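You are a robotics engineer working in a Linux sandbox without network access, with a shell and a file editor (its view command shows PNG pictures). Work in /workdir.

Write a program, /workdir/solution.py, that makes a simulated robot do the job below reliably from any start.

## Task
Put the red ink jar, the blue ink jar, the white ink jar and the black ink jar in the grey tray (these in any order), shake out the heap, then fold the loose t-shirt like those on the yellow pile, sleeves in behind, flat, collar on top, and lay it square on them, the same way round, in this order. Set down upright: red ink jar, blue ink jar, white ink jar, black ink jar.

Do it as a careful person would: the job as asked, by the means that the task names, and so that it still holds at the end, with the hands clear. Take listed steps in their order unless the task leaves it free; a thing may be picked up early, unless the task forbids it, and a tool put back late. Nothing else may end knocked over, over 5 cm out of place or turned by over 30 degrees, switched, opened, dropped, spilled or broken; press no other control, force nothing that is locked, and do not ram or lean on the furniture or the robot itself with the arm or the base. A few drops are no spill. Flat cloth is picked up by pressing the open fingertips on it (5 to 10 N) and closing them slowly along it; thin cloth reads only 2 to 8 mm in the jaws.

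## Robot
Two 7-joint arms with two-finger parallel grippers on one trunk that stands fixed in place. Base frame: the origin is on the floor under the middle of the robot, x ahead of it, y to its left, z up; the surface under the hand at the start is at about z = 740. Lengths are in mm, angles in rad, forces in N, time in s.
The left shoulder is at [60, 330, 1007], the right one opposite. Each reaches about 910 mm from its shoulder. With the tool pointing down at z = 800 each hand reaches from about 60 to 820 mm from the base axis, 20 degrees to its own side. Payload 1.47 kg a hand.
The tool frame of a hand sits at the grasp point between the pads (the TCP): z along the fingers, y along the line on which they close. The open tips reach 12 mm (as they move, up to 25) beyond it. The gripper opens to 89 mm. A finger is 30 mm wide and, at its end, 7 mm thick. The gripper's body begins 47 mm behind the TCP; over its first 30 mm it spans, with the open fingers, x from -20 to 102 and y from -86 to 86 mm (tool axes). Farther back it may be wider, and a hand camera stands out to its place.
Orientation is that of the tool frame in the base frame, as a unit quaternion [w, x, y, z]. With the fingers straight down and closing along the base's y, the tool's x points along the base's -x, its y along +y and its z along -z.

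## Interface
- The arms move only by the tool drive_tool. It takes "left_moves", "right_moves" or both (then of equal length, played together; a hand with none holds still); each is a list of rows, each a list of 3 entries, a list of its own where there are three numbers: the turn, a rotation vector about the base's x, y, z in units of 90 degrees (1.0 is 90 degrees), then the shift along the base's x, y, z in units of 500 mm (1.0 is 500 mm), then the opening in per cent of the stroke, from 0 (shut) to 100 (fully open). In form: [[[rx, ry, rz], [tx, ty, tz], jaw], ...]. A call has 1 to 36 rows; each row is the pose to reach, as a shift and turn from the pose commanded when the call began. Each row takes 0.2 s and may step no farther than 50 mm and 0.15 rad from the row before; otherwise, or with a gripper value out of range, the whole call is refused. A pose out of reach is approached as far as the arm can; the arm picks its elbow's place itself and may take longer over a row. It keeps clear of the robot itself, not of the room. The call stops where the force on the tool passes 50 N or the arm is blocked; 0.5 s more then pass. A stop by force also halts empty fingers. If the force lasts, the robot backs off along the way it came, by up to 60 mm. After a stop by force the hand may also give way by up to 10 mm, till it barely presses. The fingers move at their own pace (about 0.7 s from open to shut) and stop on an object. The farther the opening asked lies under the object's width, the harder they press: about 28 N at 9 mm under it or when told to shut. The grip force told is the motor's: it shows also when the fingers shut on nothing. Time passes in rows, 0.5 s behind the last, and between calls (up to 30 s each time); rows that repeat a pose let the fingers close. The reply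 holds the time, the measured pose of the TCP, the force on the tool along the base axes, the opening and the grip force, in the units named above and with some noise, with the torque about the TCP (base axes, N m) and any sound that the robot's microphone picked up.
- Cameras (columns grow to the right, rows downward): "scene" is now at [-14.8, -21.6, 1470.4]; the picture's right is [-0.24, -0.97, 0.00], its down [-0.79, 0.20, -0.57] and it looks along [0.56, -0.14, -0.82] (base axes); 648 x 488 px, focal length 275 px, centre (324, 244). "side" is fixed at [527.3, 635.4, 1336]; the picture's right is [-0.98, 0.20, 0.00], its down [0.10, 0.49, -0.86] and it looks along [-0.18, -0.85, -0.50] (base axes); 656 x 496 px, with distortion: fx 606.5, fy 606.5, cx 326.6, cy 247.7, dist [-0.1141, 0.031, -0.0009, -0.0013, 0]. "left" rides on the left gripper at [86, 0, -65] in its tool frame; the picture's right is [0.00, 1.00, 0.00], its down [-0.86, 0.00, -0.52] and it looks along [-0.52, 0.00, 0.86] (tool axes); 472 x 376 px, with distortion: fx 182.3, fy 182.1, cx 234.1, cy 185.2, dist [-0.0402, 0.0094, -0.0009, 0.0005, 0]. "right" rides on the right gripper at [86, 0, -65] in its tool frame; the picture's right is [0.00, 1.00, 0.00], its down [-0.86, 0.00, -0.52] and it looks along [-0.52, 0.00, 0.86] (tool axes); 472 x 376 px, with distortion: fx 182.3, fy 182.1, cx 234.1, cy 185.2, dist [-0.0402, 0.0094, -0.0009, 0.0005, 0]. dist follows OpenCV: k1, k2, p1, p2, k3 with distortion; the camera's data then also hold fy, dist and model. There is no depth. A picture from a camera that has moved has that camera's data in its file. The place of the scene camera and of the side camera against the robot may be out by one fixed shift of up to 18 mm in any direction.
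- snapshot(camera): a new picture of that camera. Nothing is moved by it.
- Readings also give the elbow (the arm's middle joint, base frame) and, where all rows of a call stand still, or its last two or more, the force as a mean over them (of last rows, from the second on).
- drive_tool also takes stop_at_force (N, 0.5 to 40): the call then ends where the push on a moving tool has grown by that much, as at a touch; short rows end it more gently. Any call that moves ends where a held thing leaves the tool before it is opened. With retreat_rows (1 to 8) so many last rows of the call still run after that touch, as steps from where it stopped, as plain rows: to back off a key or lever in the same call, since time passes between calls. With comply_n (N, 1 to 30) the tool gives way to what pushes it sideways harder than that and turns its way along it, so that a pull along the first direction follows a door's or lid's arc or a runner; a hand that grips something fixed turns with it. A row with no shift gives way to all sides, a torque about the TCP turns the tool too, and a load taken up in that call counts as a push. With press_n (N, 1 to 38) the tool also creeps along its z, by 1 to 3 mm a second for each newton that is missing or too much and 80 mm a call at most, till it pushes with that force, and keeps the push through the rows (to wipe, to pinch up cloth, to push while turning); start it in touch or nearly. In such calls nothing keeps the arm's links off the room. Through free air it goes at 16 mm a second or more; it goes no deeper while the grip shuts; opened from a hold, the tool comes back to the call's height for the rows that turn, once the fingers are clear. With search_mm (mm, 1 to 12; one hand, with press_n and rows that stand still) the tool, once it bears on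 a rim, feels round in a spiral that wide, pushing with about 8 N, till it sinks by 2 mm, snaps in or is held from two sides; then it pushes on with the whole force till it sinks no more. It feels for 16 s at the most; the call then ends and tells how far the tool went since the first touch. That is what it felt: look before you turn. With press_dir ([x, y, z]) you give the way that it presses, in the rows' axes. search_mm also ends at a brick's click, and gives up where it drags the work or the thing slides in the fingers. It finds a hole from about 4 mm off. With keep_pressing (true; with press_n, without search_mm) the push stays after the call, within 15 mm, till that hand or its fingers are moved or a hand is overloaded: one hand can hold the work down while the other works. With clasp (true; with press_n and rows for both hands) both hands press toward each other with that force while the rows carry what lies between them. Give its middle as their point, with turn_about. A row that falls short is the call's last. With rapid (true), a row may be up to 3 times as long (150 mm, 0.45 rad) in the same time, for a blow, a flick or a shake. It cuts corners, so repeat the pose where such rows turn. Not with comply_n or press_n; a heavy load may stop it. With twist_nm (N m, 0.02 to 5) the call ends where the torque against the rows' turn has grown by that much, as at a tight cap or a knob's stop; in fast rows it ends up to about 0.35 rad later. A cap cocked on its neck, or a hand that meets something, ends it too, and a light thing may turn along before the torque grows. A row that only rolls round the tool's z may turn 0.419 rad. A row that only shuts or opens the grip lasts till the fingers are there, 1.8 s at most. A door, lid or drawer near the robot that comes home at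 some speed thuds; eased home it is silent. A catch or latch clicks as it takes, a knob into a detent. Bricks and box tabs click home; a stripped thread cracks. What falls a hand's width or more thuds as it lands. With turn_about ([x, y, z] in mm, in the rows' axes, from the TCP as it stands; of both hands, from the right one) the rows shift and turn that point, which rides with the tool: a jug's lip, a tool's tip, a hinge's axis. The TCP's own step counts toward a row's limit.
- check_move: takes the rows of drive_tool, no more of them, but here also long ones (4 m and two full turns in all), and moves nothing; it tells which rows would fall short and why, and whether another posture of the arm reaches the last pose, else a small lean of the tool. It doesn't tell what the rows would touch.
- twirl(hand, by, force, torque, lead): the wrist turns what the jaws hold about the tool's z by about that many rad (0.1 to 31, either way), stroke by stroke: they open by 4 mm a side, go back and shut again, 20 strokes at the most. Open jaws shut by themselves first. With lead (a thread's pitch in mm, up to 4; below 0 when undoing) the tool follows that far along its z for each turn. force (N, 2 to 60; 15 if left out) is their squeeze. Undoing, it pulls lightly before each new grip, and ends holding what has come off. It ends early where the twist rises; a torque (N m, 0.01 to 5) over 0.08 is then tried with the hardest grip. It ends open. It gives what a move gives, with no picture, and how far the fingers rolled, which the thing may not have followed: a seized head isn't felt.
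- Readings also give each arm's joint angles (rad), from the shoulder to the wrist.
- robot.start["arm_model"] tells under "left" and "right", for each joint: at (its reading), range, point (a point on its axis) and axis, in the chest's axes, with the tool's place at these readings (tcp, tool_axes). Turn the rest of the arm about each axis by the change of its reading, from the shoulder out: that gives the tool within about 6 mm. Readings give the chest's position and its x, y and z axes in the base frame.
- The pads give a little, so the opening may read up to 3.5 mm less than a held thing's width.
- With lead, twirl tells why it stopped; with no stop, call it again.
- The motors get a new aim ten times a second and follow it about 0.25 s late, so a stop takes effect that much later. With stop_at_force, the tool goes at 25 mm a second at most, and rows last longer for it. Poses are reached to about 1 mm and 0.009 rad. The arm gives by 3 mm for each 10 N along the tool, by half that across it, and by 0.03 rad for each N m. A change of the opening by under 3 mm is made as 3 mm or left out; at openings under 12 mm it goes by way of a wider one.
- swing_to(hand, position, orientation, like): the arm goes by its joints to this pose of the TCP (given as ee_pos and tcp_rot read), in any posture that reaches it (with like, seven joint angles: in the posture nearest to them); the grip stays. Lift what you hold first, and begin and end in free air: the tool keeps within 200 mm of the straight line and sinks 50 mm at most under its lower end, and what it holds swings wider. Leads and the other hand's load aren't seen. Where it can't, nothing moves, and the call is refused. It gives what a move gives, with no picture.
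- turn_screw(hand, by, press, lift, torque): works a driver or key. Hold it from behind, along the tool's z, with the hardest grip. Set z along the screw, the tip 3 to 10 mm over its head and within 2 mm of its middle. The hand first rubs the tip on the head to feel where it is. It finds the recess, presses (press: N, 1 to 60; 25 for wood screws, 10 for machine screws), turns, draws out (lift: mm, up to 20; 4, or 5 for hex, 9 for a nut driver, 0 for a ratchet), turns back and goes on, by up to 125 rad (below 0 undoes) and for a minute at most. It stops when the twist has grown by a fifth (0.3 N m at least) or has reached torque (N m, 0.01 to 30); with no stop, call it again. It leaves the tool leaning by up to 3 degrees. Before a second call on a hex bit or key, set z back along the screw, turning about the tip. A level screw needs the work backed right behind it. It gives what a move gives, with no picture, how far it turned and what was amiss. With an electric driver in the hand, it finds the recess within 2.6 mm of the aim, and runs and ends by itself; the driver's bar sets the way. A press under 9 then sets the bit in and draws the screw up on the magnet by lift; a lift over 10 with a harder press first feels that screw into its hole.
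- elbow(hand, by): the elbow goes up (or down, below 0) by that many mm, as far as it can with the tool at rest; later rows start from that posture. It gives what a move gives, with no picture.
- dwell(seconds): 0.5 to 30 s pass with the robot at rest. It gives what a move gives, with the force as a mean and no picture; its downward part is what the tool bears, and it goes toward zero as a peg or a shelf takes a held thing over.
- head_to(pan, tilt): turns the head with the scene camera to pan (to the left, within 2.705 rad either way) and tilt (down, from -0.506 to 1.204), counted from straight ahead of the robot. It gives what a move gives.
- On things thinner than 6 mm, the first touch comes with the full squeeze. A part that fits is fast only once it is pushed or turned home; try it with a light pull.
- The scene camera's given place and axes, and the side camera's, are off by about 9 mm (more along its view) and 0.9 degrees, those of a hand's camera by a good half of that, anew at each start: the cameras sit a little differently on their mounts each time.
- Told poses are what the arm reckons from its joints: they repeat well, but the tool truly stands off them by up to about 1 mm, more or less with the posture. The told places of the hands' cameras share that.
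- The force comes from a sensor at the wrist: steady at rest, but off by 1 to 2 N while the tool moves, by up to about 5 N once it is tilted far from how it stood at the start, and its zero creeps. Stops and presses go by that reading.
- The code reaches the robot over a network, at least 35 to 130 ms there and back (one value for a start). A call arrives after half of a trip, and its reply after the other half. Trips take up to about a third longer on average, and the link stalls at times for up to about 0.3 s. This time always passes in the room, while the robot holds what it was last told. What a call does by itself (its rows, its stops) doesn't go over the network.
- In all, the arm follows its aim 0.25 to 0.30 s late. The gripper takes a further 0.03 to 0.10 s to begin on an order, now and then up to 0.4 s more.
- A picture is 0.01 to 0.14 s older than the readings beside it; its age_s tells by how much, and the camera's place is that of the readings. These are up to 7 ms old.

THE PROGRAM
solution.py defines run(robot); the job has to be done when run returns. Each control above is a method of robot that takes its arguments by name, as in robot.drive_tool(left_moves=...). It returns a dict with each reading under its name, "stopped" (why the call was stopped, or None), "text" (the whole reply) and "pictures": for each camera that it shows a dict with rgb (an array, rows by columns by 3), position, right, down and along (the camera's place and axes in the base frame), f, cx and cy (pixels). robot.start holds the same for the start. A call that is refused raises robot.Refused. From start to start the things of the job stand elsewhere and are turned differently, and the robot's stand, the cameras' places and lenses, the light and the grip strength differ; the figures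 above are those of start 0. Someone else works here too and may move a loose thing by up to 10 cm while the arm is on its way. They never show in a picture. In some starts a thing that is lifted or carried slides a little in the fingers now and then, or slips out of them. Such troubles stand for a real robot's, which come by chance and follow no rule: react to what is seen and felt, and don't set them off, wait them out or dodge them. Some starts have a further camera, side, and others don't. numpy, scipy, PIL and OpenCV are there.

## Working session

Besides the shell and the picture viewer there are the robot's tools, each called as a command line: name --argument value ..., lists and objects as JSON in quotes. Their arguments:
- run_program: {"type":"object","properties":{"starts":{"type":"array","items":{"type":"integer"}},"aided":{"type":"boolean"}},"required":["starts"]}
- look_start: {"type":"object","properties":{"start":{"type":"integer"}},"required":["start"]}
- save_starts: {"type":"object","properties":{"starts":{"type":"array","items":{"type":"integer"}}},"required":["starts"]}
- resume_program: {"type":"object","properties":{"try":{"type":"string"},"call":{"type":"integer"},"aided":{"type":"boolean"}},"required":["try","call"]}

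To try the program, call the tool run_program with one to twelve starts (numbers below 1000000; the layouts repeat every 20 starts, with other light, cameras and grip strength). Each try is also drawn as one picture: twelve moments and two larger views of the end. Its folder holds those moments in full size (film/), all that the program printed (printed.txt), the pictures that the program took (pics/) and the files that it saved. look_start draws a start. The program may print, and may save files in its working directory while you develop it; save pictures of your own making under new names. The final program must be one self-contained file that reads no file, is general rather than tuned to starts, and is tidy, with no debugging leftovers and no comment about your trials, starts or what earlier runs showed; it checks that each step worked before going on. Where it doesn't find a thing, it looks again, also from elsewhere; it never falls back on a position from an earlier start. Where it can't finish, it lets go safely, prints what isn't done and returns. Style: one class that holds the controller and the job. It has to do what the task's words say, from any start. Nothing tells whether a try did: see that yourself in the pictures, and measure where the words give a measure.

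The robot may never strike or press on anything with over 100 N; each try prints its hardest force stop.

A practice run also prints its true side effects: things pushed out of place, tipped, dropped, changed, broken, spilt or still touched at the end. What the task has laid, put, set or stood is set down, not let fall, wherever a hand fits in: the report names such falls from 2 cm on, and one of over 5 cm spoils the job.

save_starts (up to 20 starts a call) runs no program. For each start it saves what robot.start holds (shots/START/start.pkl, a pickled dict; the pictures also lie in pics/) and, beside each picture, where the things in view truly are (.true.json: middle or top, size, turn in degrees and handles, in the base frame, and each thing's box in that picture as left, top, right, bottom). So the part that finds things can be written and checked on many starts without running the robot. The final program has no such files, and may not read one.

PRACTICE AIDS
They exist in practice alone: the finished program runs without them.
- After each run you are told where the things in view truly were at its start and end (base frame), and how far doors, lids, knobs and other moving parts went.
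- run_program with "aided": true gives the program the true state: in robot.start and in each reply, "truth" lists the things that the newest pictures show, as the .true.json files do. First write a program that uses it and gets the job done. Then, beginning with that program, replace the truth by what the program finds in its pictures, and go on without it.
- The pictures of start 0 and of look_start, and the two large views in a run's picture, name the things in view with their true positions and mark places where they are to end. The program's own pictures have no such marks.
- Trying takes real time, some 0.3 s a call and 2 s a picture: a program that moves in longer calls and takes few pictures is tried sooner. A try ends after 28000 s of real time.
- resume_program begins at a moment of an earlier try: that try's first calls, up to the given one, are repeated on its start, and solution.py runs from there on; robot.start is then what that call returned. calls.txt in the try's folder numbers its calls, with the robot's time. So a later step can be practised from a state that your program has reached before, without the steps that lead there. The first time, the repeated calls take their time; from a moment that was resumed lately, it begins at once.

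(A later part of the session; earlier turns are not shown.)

```bash
cd /workdir && cat src/a_head.py src/b_vision.py
```

```text
"""Put four ink jars in the tray, shake out a t-shirt, fold it and lay it on the pile.

Lengths are in mm and angles in degrees, in the robot's base frame.  A pose is the
array [x, y, z, yaw, lean_x, lean_y, jaw]: the TCP, the turn about the vertical (at 180
the fingers close along y and the camera is on the far side), how far the fingers lean
from straight down toward +x and +y, and the opening.
"""
import cv2
import numpy as np
from scipy.optimize import least_squares
from scipy.spatial.transform import Rotation

HANDS = ("left", "right")
SIDE = {"left": 1, "right": -1}
TABLE_GUESS = 740.0
JAW_OPEN = 89.0
FAST = 140.0
CLEAR = 135.0
PIXEL = 1.5
SHOULDER = (60.0, 330.0, 1007.0)
TIP_TO_WRIST = 272.0
WRIST_OFFSET = 76.0
REACH = 632.0

JAR_COLOURS = ("red", "blue", "white", "black")
JAR_RADIUS = 21.0
LID_HEIGHT = 60.0
TRAY_HALF = 75.0
TRAY_FLOOR = 13.0
TRAY_RIM = 34.0
SLOT_OFFSET = 35.0

HEM_WIDTH = (280.0, 338.0)
SHIRT_LENGTH = (400.0, 450.0)
BITE = 18.0
END_BITE = 38.0


class Job:
    """The controller of both arms, the perception and the steps of the job."""

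    def __init__(self, robot):
        self.robot = robot
        self.state = dict(robot.start)
        self.aim = {hand: self.measured(hand, 0.0, JAW_OPEN) for hand in HANDS}
        self.table = dict.fromkeys(HANDS, TABLE_GUESS)
        self.mount = {hand: np.zeros(6) for hand in HANDS}
        self.grey = {}
        self.grip_yaw = dict.fromkeys(HANDS, 180.0)
        self.pile = None
        self.lane = None
        self.lane_edges = None
        self.tray_side = np.zeros((0, 2))

    # ------------------------------------------------------------------ geometry

    @staticmethod
    def unit(vector):
        return np.asarray(vector, float) / np.linalg.norm(vector)

    @staticmethod
    def heading(angle):
        return np.array([np.cos(np.radians(angle)), np.sin(np.radians(angle))])

    @staticmethod
    def bearing(vector):
        return np.degrees(np.arctan2(vector[1], vector[0]))

    @staticmethod
    def left_of(vector):
        return np.array([-vector[1], vector[0]])

    @staticmethod
    def orientation(yaw, lean_x, lean_y):
        lean = Rotation.from_rotvec([lean_y, -lean_x, 0], degrees=True)
        return lean * Rotation.from_euler("yz", [180, yaw], degrees=True)

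    @staticmethod
    def tip_length(jaw):
        """How far the fingertips reach beyond the TCP at an opening."""
        return np.interp(jaw, [0, 15, 30, 45, 60, 75, 89], [25.2, 25.7, 25.4, 24.1, 21.4, 17.6, 12.7])

    def yaw_along(self, direction, near):
        """The yaw nearest to `near` at which the fingers close along a direction."""
        return near + (self.bearing(direction) - near + 180) % 180 - 90

    @staticmethod
    def pose(x, y, z, yaw=180.0, lean=(0, 0), jaw=0.0):
        return np.array([x, y, z, yaw, *lean, jaw], float)

    def tips_at(self, hand, xy, height, yaw, lean=(0, 0), jaw=0.0):
        """The pose with the fingertips over xy and their lowest corner at a height over the table."""
        axes = self.orientation(yaw, *lean).as_matrix()
        reach = axes[:, 2] * self.tip_length(jaw)
        corner = abs(axes[2, 0]) * 13 + abs(axes[2, 1]) * (jaw / 2 + 5)
        return self.pose(*(xy - reach[:2]), self.table[hand] + height + corner - reach[2], yaw, lean, jaw)

    def tips(self, hand):
        """Where a hand's fingertips are: their xy, and their lowest corner's height over the table."""
        aim = self.aim[hand]
        offset = aim[:3] - self.tips_at(hand, np.zeros(2), 0, aim[3], aim[4:6], aim[6])[:3]
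        return offset[:2], offset[2]

    @staticmethod
    def shoulder(hand):
        return np.multiply(SHOULDER, [1, SIDE[hand], 1])

    def reaches(self, hand, xy, height, lean):
        """Whether an arm is long enough to put its fingertips at a place with a lean."""
        fingers = self.orientation(0, *lean).apply([0, 0, 1])
        wrist = np.array([*xy, self.table[hand] + height]) - TIP_TO_WRIST * fingers - self.shoulder(hand)
        return np.hypot(wrist @ fingers, np.linalg.norm(np.cross(wrist, fingers)) - WRIST_OFFSET) < REACH

    def reach_lean(self, hand, xy, height=0.0, lean=(0, 0), line=None, most=50):
        """A lean, added to as far as the arm needs it to reach a place: along a line, or away from the shoulder."""
        offset = xy - self.shoulder(hand)[:2]
        line = self.unit(offset) if line is None else line * np.sign(line @ offset)
        leans = [lean + line * more for more in range(most + 1)]
        return next((each for each in leans if self.reaches(hand, xy, height, each)), leans[-1])

    def shifted(self, hand, dx=0.0, dy=0.0, dz=0.0, jaw=None):
        pose = self.aim[hand] + [dx, dy, dz, 0, 0, 0, 0]
        if jaw is not None:
            pose[6] = jaw
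        return pose

    # -------------------------------------------------------------------- motion

    def measured(self, hand, near_yaw, jaw):
        w, x, y, z = self.state[f"{hand}_tcp_rot"]
        turn = Rotation.from_quat([x, y, z, w])
        fingers = turn.apply([0, 0, 1])
        level = max(np.hypot(*fingers[:2]), 1e-9)
        lean = fingers[:2] / level * np.degrees(np.arctan2(level, -fingers[2]))
        yaw = -(self.orientation(0, *lean).inv() * turn).as_rotvec(degrees=True)[2]
        return self.pose(*self.state[f"{hand}_ee_pos"], near_yaw + (yaw - near_yaw + 180) % 360 - 180, lean, jaw)

    def move(self, paths, step=45.0, **options):
        """Drive the hands together through their lists of poses; True if they got to the end."""
        rapid = step > 50
        turn_step = 22.0 if rapid else 7.5
        tracks = {hand: [self.aim[hand]] for hand in paths}
        for goals in zip(*paths.values()):
            legs = {hand: goal - tracks[hand][-1] for hand, goal in zip(paths, goals)}
            rows = max(max(np.linalg.norm(leg[:3]) / step, np.linalg.norm(leg[3:6]) / turn_step)
                       for leg in legs.values())
            rows = max(1, int(np.ceil(rows - 1e-6)))
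            for hand, leg in legs.items():
                tracks[hand] += list(tracks[hand][-1] + np.outer(np.arange(1, rows + 1) / rows, leg))
        if rapid:
            options["rapid"] = True
        length = len(next(iter(tracks.values())))
        return all(self.play({hand: track[first:first + 36] for hand, track in tracks.items()}, options)
                   for first in range(1, length, 36))

    def play(self, tracks, options):
        moves = {}
        for hand, track in tracks.items():
            undo = self.orientation(*self.aim[hand][3:6]).inv()
            moves[f"{hand}_moves"] = [[((self.orientation(*pose[3:6]) * undo).as_rotvec() / (np.pi / 2)).tolist(),
                                       ((pose[:3] - self.aim[hand][:3]) / 500).tolist(),
                                       float(np.clip(100 * pose[6] / JAW_OPEN, 0, 100))] for pose in track]
        self.state.update(self.robot.drive_tool(**moves, **options))
        now = {hand: self.measured(hand, (self.aim[hand][3] + track[-1][3]) / 2, track[-1][6])
               for hand, track in tracks.items()}
        arrived = not self.state["stopped"] and all(
            np.linalg.norm(now[hand][:3] - track[-1][:3]) < 13 and np.linalg.norm(now[hand][3:6] - track[-1][3:6]) < 6
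            for hand, track in tracks.items())
        for hand, track in tracks.items():
            self.aim[hand] = track[-1].copy() if arrived else now[hand]
        return arrived

    def opening(self, hand):
        return self.state[f"{hand}_opening"]

    def raise_elbows(self):
        """Bring an elbow that has wandered to a side back up, where it is clear of the wall and the other arm."""
        for hand in HANDS:
            aside = self.left_of(self.unit(self.aim[hand][:2] - self.shoulder(hand)[:2]))
            if abs((self.state[f"{hand}_elbow"] - self.shoulder(hand))[:2] @ aside) > 60:
                self.state.update(self.robot.elbow(hand=hand, by=200))

    def rest_pose(self, hand):
        return self.pose(470, 45 + SIDE[hand] * 295, self.table[hand] + 260, jaw=self.aim[hand][6])

    def raised(self, hand, height):
        """The pose that has a hand's fingertips straight above where they are, at least at a height."""
        xy, now = self.tips(hand)
        aim, height = self.aim[hand], max(height, now)
        return self.tips_at(hand, xy, height, aim[3], self.reach_lean(hand, xy, height, aim[4:6]), aim[6])

    def posture(self, hand, goal):
        """Joint angles for a pose.  The upper arm points at a far hand; for a near hand, which puts the elbow
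        behind the shoulder, it stays straight ahead, so that the elbow does not swing out to the wall."""
        model = self.robot.start["arm_model"][hand]
        offset = goal[:2] - self.shoulder(hand)[:2]
        turn = -SIDE[hand] * np.radians(self.bearing(offset))
        first = np.interp(np.linalg.norm(offset), [400, 520], [min(turn, 0.08), turn])

        def misfit(angles):
            arm, shift = Rotation.identity(), np.array(self.state["chest position"], float)
            for axis, point, change in zip(model["axis"], model["point"], np.r_[first, angles] - model["at"]):
                joint = Rotation.from_rotvec(self.unit(axis) * change)
                arm, shift = arm * joint, shift + arm.apply(point - joint.apply(point))
            tool = arm * Rotation.from_matrix(np.transpose(model["tool_axes"]))
            return np.r_[(shift + arm.apply(model["tcp"]) - goal[:3]) / 300,
                         (tool * self.orientation(*goal[3:6]).inv()).as_rotvec()]

        guess = [0, turn - first, 2, 0, 1.2, turn + SIDE[hand] * np.radians(goal[3] - 180)]
        return [float(angle) for angle in (first, *least_squares(misfit, guess).x)]

    def swing(self, hand, goal):
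        """Take an arm by its joints to a pose."""
        try:
            self.state.update(self.robot.swing_to(hand=hand, position=goal[:3].tolist(), like=self.posture(hand, goal),
                                                  orientation=np.roll(self.orientation(*goal[3:6]).as_quat(), 1).tolist()))
        except self.robot.Refused:
            return
        now = self.measured(hand, goal[3], self.aim[hand][6])
        self.aim[hand] = np.r_[goal[:6], now[6]] if np.linalg.norm(now[:6] - goal[:6]) < 3 else now

    def travel(self, **goals):
        """Take the hands up clear of the things on the table, and then to their goals or else to rest."""
        goals = {hand: goals.get(hand, self.rest_pose(hand)) for hand in sorted(HANDS, key=lambda hand: hand in goals)}
        if min(self.tips(hand)[1] for hand in HANDS) < CLEAR - 10:
            self.move({hand: [self.raised(hand, CLEAR)] for hand in HANDS}, FAST)
        for hand, goal in goals.items():
            above = goal + [0, 0, max(0, self.table[hand] + CLEAR + 25 - goal[2]), 0, 0, 0, 0]
            if np.linalg.norm(above[:6] - self.aim[hand][:6]) > 5:
                self.swing(hand, above)
        return self.move({hand: [goal, goal] for hand, goal in goals.items()})

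    def touch(self, hand, xy, expected):
        """Feel with the shut fingers for a surface at about a height over the table; its z, or None."""
        if not self.travel(**{hand: self.tips_at(hand, xy, max(expected + 60, 100), 180)}):
            return None
        self.move({hand: [self.tips_at(hand, xy, expected + 22, 180)]}, 20)
        touched = not self.move({hand: [self.shifted(hand, dz=-45)]}, 3, stop_at_force=3)
        z = self.aim[hand][2] - self.tip_length(0) + 0.1 * self.state[f"{hand}_ft_force"][2]
        self.move({hand: [self.shifted(hand, dz=40)]})
        return z if touched else None

    # -------------------------------------------------------------------- vision

    def snapshot(self, camera):
        reply = self.robot.snapshot(camera=camera)
        self.state.update(reply)
        picture = dict(reply["pictures"][camera], mount=self.mount.get(camera, np.zeros(6)))
        picture["free"] = np.ones(picture["rgb"].shape[:2], np.uint8)
        if camera in HANDS:
            self.mask_gripper(picture, camera)
        picture["grey"] = self.table_grey(picture, camera)
        return picture

    def mask_gripper(self, picture, hand):
        """Mark the pixels that the hand's own fingers and body may cover."""
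        gap = self.opening(hand) / 2
        tip = self.tip_length(2 * gap) + 6
        parts = [[(x, side * y, z) for x in (-18, 18)
                  for y, z in ((gap - 5, tip), (gap + 13, tip), (gap - 5, -30), (gap + 24, -30))] for side in (1, -1)]
        parts.append([(x, y, z) for x in (-20, 24) for y in (-90, 90) for z in (-30, -50)])
        pose = self.measured(hand, 0, 0)
        for part in parts:
            pixels = self.project(picture, pose[:3] + self.orientation(*pose[3:6]).apply(part))
            cv2.fillConvexPoly(picture["free"], cv2.convexHull(pixels.astype(np.int32)), 0)

    def viewpoint(self, hand, xy, height, yaw=180.0, lean=(0, 0)):
        """The pose that has a hand's camera over xy at a height over the table."""
        offset = self.orientation(yaw, *lean).apply([86, 0, -65])
        return self.pose(*(np.array([*xy, self.table[hand] + height]) - offset), yaw, lean, JAW_OPEN)

    def look_from(self, hand, pose):
        """Take a picture from a pose, with the other hand out of the way."""
        self.travel(**{hand: pose})
        return self.snapshot(hand)

    @staticmethod
    def camera_frame(picture):
        """A camera's place and axes (as rows), with the correction of its mount."""
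        axes = np.array([picture["right"], picture["down"], picture["along"]], float)
        shift, turn = picture["mount"][:3], picture["mount"][3:]
        return picture["position"] + shift @ axes, Rotation.from_rotvec(turn, degrees=True).as_matrix() @ axes

    def project(self, picture, points):
        place, axes = self.camera_frame(picture)
        local = (points - place) @ axes.T
        depth = np.maximum(local[..., 2], 1e-3)
        x, y = np.clip(local[..., 0] / depth, -3, 3), np.clip(local[..., 1] / depth, -3, 3)
        k1, k2, p1, p2, k3 = picture.get("dist", np.zeros(5))
        r2 = x * x + y * y
        gain = 1 + r2 * (k1 + r2 * (k2 + r2 * k3))
        x, y = x * gain + 2 * p1 * x * y + p2 * (r2 + 2 * x * x), y * gain + p1 * (r2 + 2 * y * y) + 2 * p2 * x * y
        return np.stack([picture["f"] * x + picture["cx"], picture.get("fy", picture["f"]) * y + picture["cy"]], -1)

    def sample(self, picture, xy, z):
        """A picture's colours at a grid of places on a level plane, and where it shows them."""
        pixels = self.project(picture, np.dstack([xy, np.full(xy.shape[:2], z)])).astype(np.float32)
        rgb = cv2.remap(np.asarray(picture["rgb"], np.float32), pixels, None, cv2.INTER_LINEAR,
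                        borderMode=cv2.BORDER_REPLICATE)
        return rgb, cv2.remap(picture["free"], pixels, None, cv2.INTER_NEAREST) > 0

    def table_grey(self, picture, camera):
        """The colour in which a camera shows the bare table, from its last picture that had much of it."""
        grid = np.stack(np.meshgrid(np.arange(330, 800, 5.0), np.arange(-420, 500, 5.0)), -1)
        rgb, valid = self.sample(picture, grid, TABLE_GUESS)
        greyish = valid & (np.ptp(rgb, axis=-1) < 0.33 * rgb.max(-1)) & (rgb.max(-1) > 50)
        if greyish.mean() > 0.15:
            self.grey[camera] = np.median(rgb[greyish], 0)
        return self.grey.get(camera, np.full(3, 120, np.float32))

    def top_view(self, picture, z, centre, half):
        """Resample a picture on a level plane.  Returns the colours, scaled so that the table's grey is 1,
        where they are valid, and the base xy of each cell; columns run along x and rows along y."""
        ticks = np.arange(-half, half + PIXEL / 2, PIXEL)
        xy = np.stack(np.meshgrid(centre[0] + ticks, centre[1] + ticks), -1)
        rgb, valid = self.sample(picture, xy, z)
        return cv2.GaussianBlur(rgb, (0, 0), 0.8) / picture["grey"], valid, xy

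    @staticmethod
    def disc(radius):
        size = 2 * int(round(radius / PIXEL)) + 1
        return cv2.getStructuringElement(cv2.MORPH_ELLIPSE, (size, size))

    @staticmethod
    def colour_masks(rgb):
        """Where a top view is yellow, red, blue, white or black."""
        red, green, blue = np.moveaxis(rgb, -1, 0)
        high, low = rgb.max(-1), rgb.min(-1)
        return {
            "yellow": (green - blue > 0.41 * green + 0.03) & (green > 0.58 * red) & (red > 0.95 * green),
            "red": (red > 1.7 * green + 0.06) & (red > 1.5 * blue + 0.06),
            "blue": (blue > 1.25 * red + 0.04) & (blue > 1.06 * green),
            "white": (low > 1.25) & (high - low < 0.25 * high),
            "grey": (0.75 < low) & (high < 1.25) & (high - low < 0.15),
            "black": (0.2 < high) & (high < 0.68) & (high - low < 0.35 * high + 0.03),
        }

    def cloth_pieces(self, picture, z, centre, half, leave_out=None):
        """The pieces of yellow cloth in a picture, largest first, each with its outline and its print."""
        rgb, valid, xy = self.top_view(picture, z, centre, half)
        masks = self.colour_masks(rgb)
        cloth = (masks["yellow"] & valid).astype(np.uint8)
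        if leave_out is not None:
            cv2.fillConvexPoly(cloth, np.round((leave_out - xy[0, 0]) / PIXEL).astype(np.int32), 0)
        cloth = cv2.morphologyEx(cloth, cv2.MORPH_OPEN, self.disc(4))
        hulls = np.zeros_like(cloth)
        for contour in cv2.findContours(cloth, cv2.RETR_EXTERNAL, cv2.CHAIN_APPROX_SIMPLE)[0]:
            cv2.fillConvexPoly(hulls, cv2.convexHull(contour), 1)
        printed = (masks["white"] | masks["red"] | masks["blue"]) & valid & (hulls > 0)
        cloth = cv2.morphologyEx(cloth | printed, cv2.MORPH_CLOSE, self.disc(3))
        pieces = []
        for contour in cv2.findContours(cloth, cv2.RETR_EXTERNAL, cv2.CHAIN_APPROX_NONE)[0]:
            area = cv2.contourArea(contour, oriented=True) * PIXEL ** 2
            if abs(area) < 8000:
                continue
            inside = cv2.drawContours(np.zeros_like(cloth), [contour], 0, 1, cv2.FILLED) > 0
            cells = contour[::1 if area > 0 else -1, 0]
            piece = {"outline": xy[cells[:, 1], cells[:, 0]], "area": abs(area), "centre": xy[inside].mean(0),
                     "cut": not valid[cv2.dilate(inside.astype(np.uint8), self.disc(3)) > 0].all(),
                     "print": xy[inside & printed]}
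            for colour in ("red", "blue"):
                piece[colour] = xy[inside & masks[colour]]
            pieces.append(piece)
        return sorted(pieces, key=lambda piece: -piece["area"])

    def calibrate(self, hand, centre, z, find_marks):
        """Correct a hand camera's mount from several views of two marks that lie at a known height near a place."""
        self.mount[hand] = np.zeros(6)
        pictures, pixels, points = [], [], None
        for yaw, offset, height, lean in ((90, (-60, -50), 200, (0, -12)), (135, (130, -40), 270, (0, 0)),
                                          (180, (-40, 110), 230, (22, 0)), (225, (150, 20), 280, (0, 0)),
                                          (270, (-40, 100), 210, (0, -5))):
            pose = self.viewpoint(hand, centre + offset, z - self.table[hand] + height, yaw, lean)
            picture = self.look_from(hand, pose)
            marks = find_marks(picture)
            if marks is not None:
                points = np.c_[marks, [z, z]]
                pictures.append(picture)
                pixels.append(self.project(picture, points))
        if len(pictures) < 4:
            return False

        def misfit(values):
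            mount, marks = values[:6], np.c_[values[6:10].reshape(2, 2), [values[10]] * 2]
            errors = [self.project(dict(picture, mount=mount), marks) - seen for picture, seen in zip(pictures, pixels)]
            return np.r_[np.ravel(errors) / 0.4, mount / [4, 4, 4, 0.4, 0.4, 0.4], (values[10] - z) / 2]

        fit = least_squares(misfit, np.r_[np.zeros(6), points[:, :2].ravel(), z])
        self.log('  calib', hand, len(pictures), round(z, 1), fit.x.round(2), np.abs(fit.fun).max().round(2))
        if np.abs(fit.fun).max() > 6:
            return False
        self.mount[hand] = fit.x[:6]
        return True

    def feel_table(self):
        """Touch a bare place of the table to learn its height as each arm reckons it."""
        for spot in ((520, 60), (620, 0), (450, 150)):
            picture = self.look_from("left", self.viewpoint("left", spot, 500, lean=(11, 0)))
            rgb, valid, xy = self.top_view(picture, TABLE_GUESS, spot, 400)
            bare = cv2.morphologyEx((self.colour_masks(rgb)["grey"] & valid).astype(np.uint8), cv2.MORPH_CLOSE, self.disc(3))
            room = cv2.distanceTransform(bare, cv2.DIST_L2, 5) * PIXEL
            for hand in HANDS:
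                room *= np.linalg.norm(xy - self.shoulder(hand)[:2], axis=-1) < 680
            if room.max() > 35:
                heights = {hand: self.touch(hand, xy.reshape(-1, 2)[room.argmax()], 0) for hand in HANDS}
                if all(heights.values()) and np.ptp(list(heights.values())) < 3:
                    self.table = heights
                    return True
        return False

    @staticmethod
    def profile(outline, origin, along, across, first, last):
        """For stations every 5 mm along an axis: the station and the outline's least and greatest offset."""
        stations, offsets = (outline - origin) @ along, (outline - origin) @ across
        rows = []
        for station in np.arange(first, last + 1, 5.0):
            near = offsets[np.abs(stations - station) < 1.5]
            if len(near):
                rows.append([station, near.min(), near.max()])
        return np.array(rows).reshape(-1, 3).T

    @staticmethod
    def fit_line(stations, offsets):
        """Slope and intercept of a line, little swayed by outliers."""
        fit = least_squares(lambda line: line[0] * stations + line[1] - offsets, [0, np.median(offsets)],
                            loss="cauchy", f_scale=2.0)
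        return fit.x
```

```bash
cd /workdir && cat src/e_shake.py
```

```text
    # --------------------------------------------------------- handling of cloth

    def holds_cloth(self, hands):
        return all(0.6 < self.opening(hand) < 16 for hand in hands)

    def pinch(self, grasps, jaw=36.0, height=0.0, over=70.0):
        """Press the open fingertips on cloth and close them.  A grasp is the spot where they meet,
        the yaw, the lean, and the side from which one finger sweeps in while the other stays."""
        approach, close = {}, {}
        for hand, (spot, yaw, lean, sweep) in grasps.items():
            start = spot + sweep * jaw / 2
            approach[hand] = [self.tips_at(hand, start, z, yaw, lean, jaw) for z in (over, height + 14)]
            close[hand] = ([self.tips_at(hand, start, z, yaw, lean, jaw) for z in (height + 7, height, height)]
                           + [self.tips_at(hand, spot, height, yaw, lean)] * 3)
        if self.move(approach, FAST) and self.move(close) and self.holds_cloth(grasps):
            return True
        self.let_go(dict.fromkeys(grasps, np.zeros(2)))
        return False

    def edge_grasp(self, hand, edge, outward, near_yaw, bite=BITE, lean=(0, 0)):
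        lean = self.reach_lean(hand, edge, lean=lean, line=self.left_of(outward), most=32)
        return edge - outward * bite, self.yaw_along(outward, near_yaw), lean, outward

    def let_go(self, ways, jaw=30.0, back=10.0):
        """Open the fingers and draw each hand away to the side on which the cloth's edge is to fall."""
        paths = {}
        for hand, way in ways.items():
            xy, height = self.tips(hand)
            stages = [(xy + way * (jaw / 2 + away), height + rise) for away, rise in ((0, 1), (0, 1), (back, 22), (back, 65))]
            paths[hand] = [self.tips_at(hand, *stage, self.aim[hand][3], self.reach_lean(hand, *stage, self.aim[hand][4:6]), jaw)
                           for stage in stages]
        self.move(paths)

    def take_edge(self, grasps, turn, **options):
        """Pinch both ends of an edge that is turned by an angle from lying across the lane."""
        self.grip_yaw = {hand: grasp[1] - turn for hand, grasp in grasps.items()}
        return self.pinch(grasps, **options)

    def set_down(self):
        """After a mishap: lower what the hands still hold onto the lane and let go of it."""
        self.raise_elbows()
        holders = [hand for hand in HANDS if self.holds_cloth([hand])]
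        if len(holders) == 1:
            hand = holders[0]
            xy = np.array([540, self.lane - SIDE[hand] * 30])
            self.travel(**{hand: self.tips_at(hand, xy, max(self.tips(hand)[1], 100), self.aim[hand][3])})
            self.move({hand: [self.tips_at(hand, xy, 25, self.aim[hand][3])]})
        elif holders:
            half = min(np.linalg.norm(self.tips("left")[0] - self.tips("right")[0]) / 2, 170)
            self.sweep([self.holding((520, self.lane), height, half) for height in (max(self.tips("left")[1], 100), 25)])
        self.let_go(dict.fromkeys(holders or HANDS, np.zeros(2)))

    def holding(self, middle, height, half, turn=0.0, lean=0.0):
        """Poses of both hands on an edge that is turned by an angle from lying across the lane."""
        poses = {}
        for hand in HANDS:
            xy = np.array(middle) + SIDE[hand] * half * self.heading(90 + turn)
            tilt = self.reach_lean(hand, xy, height, lean * self.heading(turn))
            poses[hand] = self.tips_at(hand, xy, height, self.grip_yaw[hand] + turn, tilt)
        return poses

    def sweep(self, stages, step=45.0):
        """Take both hands through their stages; True if they got through and still hold the cloth."""
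        return self.move({hand: [stage[hand] for stage in stages] for hand in HANDS}, step) and self.holds_cloth(HANDS)

    def look_at_shirt(self, z=3.0):
        """The loose shirt as seen from above, or None."""
        for offset in ((0, 0), (-70, 0), (70, -60), (20, 110)):
            spot = np.array([550, self.lane]) + offset
            picture = self.look_from("left", self.viewpoint("left", spot, 530, lean=(11, 0)))
            pieces = self.cloth_pieces(picture, self.table["left"] + z, spot, 420, self.pile_footprint(12))
            if pieces and not pieces[0]["cut"]:
                return pieces[0]
        return None

    # --------------------------------------------------------------- shaking out

    def corners(self, outline):
        """Indices of the convex corners of an outline that runs counter-clockwise."""
        before = np.roll(outline, 24, 0) - outline
        after = np.roll(outline, -24, 0) - outline
        angle = (self.bearing(before.T) - self.bearing(after.T)) % 360
        sharpest = np.min([np.roll(angle, shift) for shift in range(-14, 15)], 0)
        return np.flatnonzero((angle == sharpest) & (angle < 130))

    def find_hem(self, shirt):
        """The hem's two corners, counter-clockwise, if it lies free: a straight edge between square corners."""
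        outline = shirt["outline"]
        corners = self.corners(outline)
        best, hem = 1.0, None
        for first in corners:
            rolled = np.roll(outline, -first, 0)
            for last in (corners - first) % len(outline):
                chord = rolled[last] - rolled[0]
                if not HEM_WIDTH[0] < np.linalg.norm(chord) < HEM_WIDTH[1]:
                    continue
                inward = self.left_of(self.unit(chord))
                bow = np.abs((rolled[:last] - rolled[0]) @ inward).max()
                up_first, up_last = rolled[-40], rolled[(last + 40) % len(rolled)]
                skew = max(np.degrees(np.arccos(np.clip(self.unit(side) @ inward, -1, 1)))
                           for side in (up_first - rolled[0], up_last - rolled[last]))
                flaw = max(bow / 28, skew / 35, abs(np.linalg.norm(up_last - up_first) - np.mean(HEM_WIDTH)) / 40)
                if flaw < best:
                    best, hem = flaw, (rolled[0], rolled[last])
        return hem

    def shirt_frame(self, origin, along, **sizes):
        """A shirt's frame: the hem's middle, the way to the collar, and the way across toward the robot's left."""
        along = self.unit(along)
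        return dict(sizes, origin=origin, along=along, across=self.left_of(along) * np.sign(along[0]))

    def flat_frame(self, shirt, hem):
        """The frame of a shirt that lies open, with its half width and its length; else None."""
        frame = self.shirt_frame(np.mean(hem, 0), self.left_of(hem[1] - hem[0]))
        stations, low, high = self.profile(shirt["outline"], frame["origin"], frame["along"], frame["across"], 15, 200)
        if len(stations) < 35:
            return None
        slope, offset = self.fit_line(stations, (low + high) / 2)
        frame = self.shirt_frame(self.place(frame, offset, 0), frame["along"] + slope * frame["across"],
                                 half=np.median(high - low) / 2)
        frame["length"] = ((shirt["outline"] - frame["origin"]) @ frame["along"]).max()
        _, low, high = self.profile(shirt["outline"], frame["origin"], frame["along"], frame["across"], 15, frame["length"] - 80)
        whole = min(-low.max(), high.min()) > frame["half"] - 16 and 2 * frame["half"] > HEM_WIDTH[0] + 25
        return frame if whole and SHIRT_LENGTH[0] < frame["length"] < SHIRT_LENGTH[1] else None

    def end_grasps(self, ends):
        """Grasps at two ends of the shirt, the left one first, and the turn of the line between them."""
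        line = self.unit(ends[0] - ends[1])
        turn = (self.bearing(line) + 90) % 360 - 180
        return {hand: self.edge_grasp(hand, end, SIDE[hand] * line, 180 + turn, END_BITE) for hand, end in zip(HANDS, ends)}, turn

    def best_ends(self, points, scores):
        """Of all pairs of points, the best scored one that lies in the lane and that the hands reach."""
        inside = np.abs(points[:, 1] - self.lane) < np.ptp(self.lane_edges) / 2 - 25
        bearings = self.bearing(points.T)
        scores = scores * (inside[:, None] & inside & (bearings[:, None] > bearings))
        for pair in np.argsort(-scores, axis=None)[:(scores > 0).sum()]:
            ends = points[list(np.unravel_index(pair, scores.shape))]
            if all(self.reaches(hand, end, 0, grasp[2]) for (hand, grasp), end in zip(self.end_grasps(ends)[0].items(), ends)):
                return ends
        return None

    def far_ends(self, points, across=False):
        """The two points of an outline that lie farthest apart; or, with `across`, the point that lies farthest
        from the line between those and the one of them that is farther from it."""
        points = points[::4]
        spans = np.linalg.norm(points[:, None] - points, axis=-1)
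        ends = self.best_ends(points, spans)
        if ends is None or not across:
            return ends
        third = points[np.abs((points - ends[0]) @ self.left_of(ends[1] - ends[0])).argmax()]
        wanted = sorted([third, max(ends, key=lambda end: np.linalg.norm(end - third))], key=lambda xy: -self.bearing(xy))
        left, right = (np.linalg.norm(points - xy, axis=1) for xy in wanted)
        return self.best_ends(points, (spans > 200) / (1 + left[:, None] + right))

    def print_side(self, shirt, left):
        """1 if the print shows with its red sail toward `left`, -1 if the other way round, 0 if it does not show."""
        return self.shows_print(shirt) and np.sign((shirt["red"].mean(0) - shirt["blue"].mean(0)) @ left)

    def stretch_by_ends(self, ends):
        """Take two ends of the shirt, lift them and draw them apart till it is taut; returns half the span."""
        grasps, turn = self.end_grasps(ends)
        if not self.take_edge(grasps, turn, jaw=END_BITE + 7, height=3, over=130):
            return None
        middle, half = np.mean(ends, 0), max(np.linalg.norm(ends[0] - ends[1]) / 2 - END_BITE, 110)
        if self.sweep([self.holding(middle + ([520, self.lane] - middle) * part, 280 * part ** 0.5, half, turn * (1 - part))
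                       for part in (0.25, 0.5, 0.75, 1)], 80):
            self.raise_elbows()
            self.move({hand: [self.shifted(hand, dy=SIDE[hand] * (270 - half))] for hand in HANDS}, 3, stop_at_force=2.5)
            if self.holds_cloth(HANDS):
                return (self.tips("left")[0][1] - self.tips("right")[0][1]) / 2 - 5
        self.set_down()
        return None

    def spread_by_ends(self, ends, red_side=np.zeros(2)):
        """Stretch and shake the shirt between two of its ends and lay it on its face: along the lane if the head's
        camera sees it facing the robot, else across it, so that the hem can be taken with the other hands."""
        half = None if ends is None else self.stretch_by_ends(ends)
        if half is None:
            return False
        pieces = self.cloth_pieces(self.snapshot("scene"), self.table["left"] + 220, (520, self.lane), 170)
        facing = (bool(pieces) and self.print_side(pieces[0], [0, 1])) or red_side @ (ends[0] - ends[1])
        self.log('  facing', facing, round(half))
        if facing >= 0:
            turn, first, last = 0, np.array([690, self.lane]), np.array([390, self.lane])
            stages = [self.holding(first, height, half) for height in (365, 365, 305, 365, 365)]
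        else:
            turn, last = 90, np.array([510, max(self.lane - 110, -45)])
            first = last + [0, 130]
            stages = [self.holding((520, self.lane), height, half) for height in (365, 305, 365, 365)]
            stages += [self.holding(first, 330, half - 20, angle) for angle in (30, 60, 90, 90)]
        stages += [self.holding(first + (last - first) * part, 315 - 305 * part, half - 20 * max(part, turn > 0), turn)
                   for part in (0, 0.14, 0.28, 0.42, 0.56, 0.7, 0.83, 0.93, 1)]
        if not self.sweep(stages, 80):
            self.set_down()
            return False
        self.let_go({hand: SIDE[hand] * self.heading(turn + 90) for hand in HANDS}, back=0)
        return True

    def lay_out_by_hem(self, corners, outward, inset):
        """Hang the shirt from the corners of its hem, shake it, and draw it out along the lane."""
        line = self.unit(corners[0] - corners[1])
        turn = (self.bearing(line) + 90) % 360 - 180
        grasps = {hand: self.edge_grasp(hand, corner - SIDE[hand] * line * inset, outward, (90 if turn > 25 else 270) + turn)
                  for hand, corner in zip(HANDS, corners)}
        if not self.take_edge(grasps, turn):
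            return
        middle, half = np.mean(corners, 0), np.linalg.norm(corners[0] - corners[1]) / 2 - inset + 1
        lifted = self.sweep([self.holding(middle + ([540, self.lane] - middle) * part, 5 + 260 * part, half, turn * (1 - part))
                             for part in (0.25, 0.5, 0.75, 1)], 90)
        self.raise_elbows()
        stations = [(400, 465), (400, 425), (400, 465), (400, 465), (377, 455), (353, 445), (330, 435), (330, 435),
                    (340, 417), (350, 400), (385, 372)]
        stations += [(420 + 270 * i / 7, 345 - 295 * i / 7) for i in range(8)] + [(712, 28), (733, 7)]
        if lifted and self.sweep([self.holding((x, self.lane), height, half, lean=10) for x, height in stations], 90):
            self.let_go(dict.fromkeys(HANDS, np.array([1.0, 0.0])))
        else:
            self.set_down()

    def top_grasps(self, shirt, frame, offset, bite, lean=0.0):
        """Grasps at the edge that has the collar, an offset to both sides of the middle."""
        grasps = {}
        for hand in HANDS:
            across = SIDE[hand] * offset
            ends = self.profile(shirt["outline"], frame["origin"], frame["across"], frame["along"], across - 10, across + 10)
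            edge = self.place(frame, across, np.median(ends[2]))
            grasps[hand] = self.edge_grasp(hand, edge, frame["along"], 180 + 90 * SIDE[hand], bite, -lean * frame["along"])
        return grasps

    def free_sleeves(self, shirt, frame):
        """Peel the shoulders off the table, so that the sleeves swing out from under them, and lay them back."""
        P = self.P
        grasps = self.top_grasps(shirt, frame, P.get('fu', 155), 22)
        self.travel()
        if not self.pinch(grasps, jaw=40):
            return
        lift, lag = P.get('fl', 200), P.get('lag', 0)
        up = [(lift * part, lift * part) for part in (0.25, 0.5, 0.75, 1)]
        shake = {0: [], 1: [(lift, lift - 45), (lift, lift)] * 2, 2: [(lift + 50, lift - 15), (lift - 15, lift), (lift + 50, lift - 15)]}[P.get('fj', 0)]
        down = [(lift * part + lag * np.sin(np.pi * part * 0.8), lift * part + 6 * (1 - part)) for part in np.arange(8, -1, -1) / 8]
        def path(stages):
            return {hand: [self.tips_at(hand, spot - frame["along"] * back, height, yaw, lean) for back, height in stages]
                    for hand, (spot, yaw, lean, _) in grasps.items()}
        if self.move(path(up + shake + down[:1] * 2), 75):
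            if P.get('peek'): self.snapshot('scene')
            self.move(path(down[1:]))
        self.let_go(dict.fromkeys(HANDS, frame["along"]))

    def shake_out(self):
        """Work the heap until the shirt lies open along the lane, face down, its collar near and its sleeves out.
        Returns the shirt and its frame, or None."""
        spreads = hangs = peels = 0
        for _ in range(16):
            shirt = self.look_at_shirt()
            if shirt is None:
                return None
            hem = self.find_hem(shirt)
            frame = self.flat_frame(shirt, hem) if hem and hangs and not self.shows_print(shirt) else None
            if frame and frame["along"][0] < -0.97 and abs(frame["origin"][1] - self.lane) < 25:
                sleeves = [self.reach_out(shirt, frame, side)[1].max() for side in (-1, 1)]
                self.log('  sleeves', peels, np.round(sleeves), self.brief(frame), self.tr())
                if min(sleeves) > 226 or peels == self.P.get('peels', 1):
                    return shirt, frame
                self.free_sleeves(shirt, frame)
                peels += 1
            elif hem is None or hangs == 3:
                spread = self.spread_by_ends(self.far_ends(shirt["outline"], across=spreads % 3 >= 1))
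                spreads, hangs = spreads + (1 if spread else 0.5), 0
            else:
                left = self.unit(hem[0] - hem[1])
                outward = self.left_of(left)
                corners = hem if self.print_side(shirt, left) > 0 else hem[::-1]
                if self.bearing(corners[0]) > self.bearing(corners[1]) - 3:
                    self.lay_out_by_hem(corners, outward, inset=(14, 45, 14)[hangs])
                    hangs += 1
                else:
                    top = shirt["outline"][(hem[0] - shirt["outline"]) @ outward > 120]
                    self.spread_by_ends(self.far_ends(top), corners[0] - corners[1])
                    hangs = 0
        return None
```

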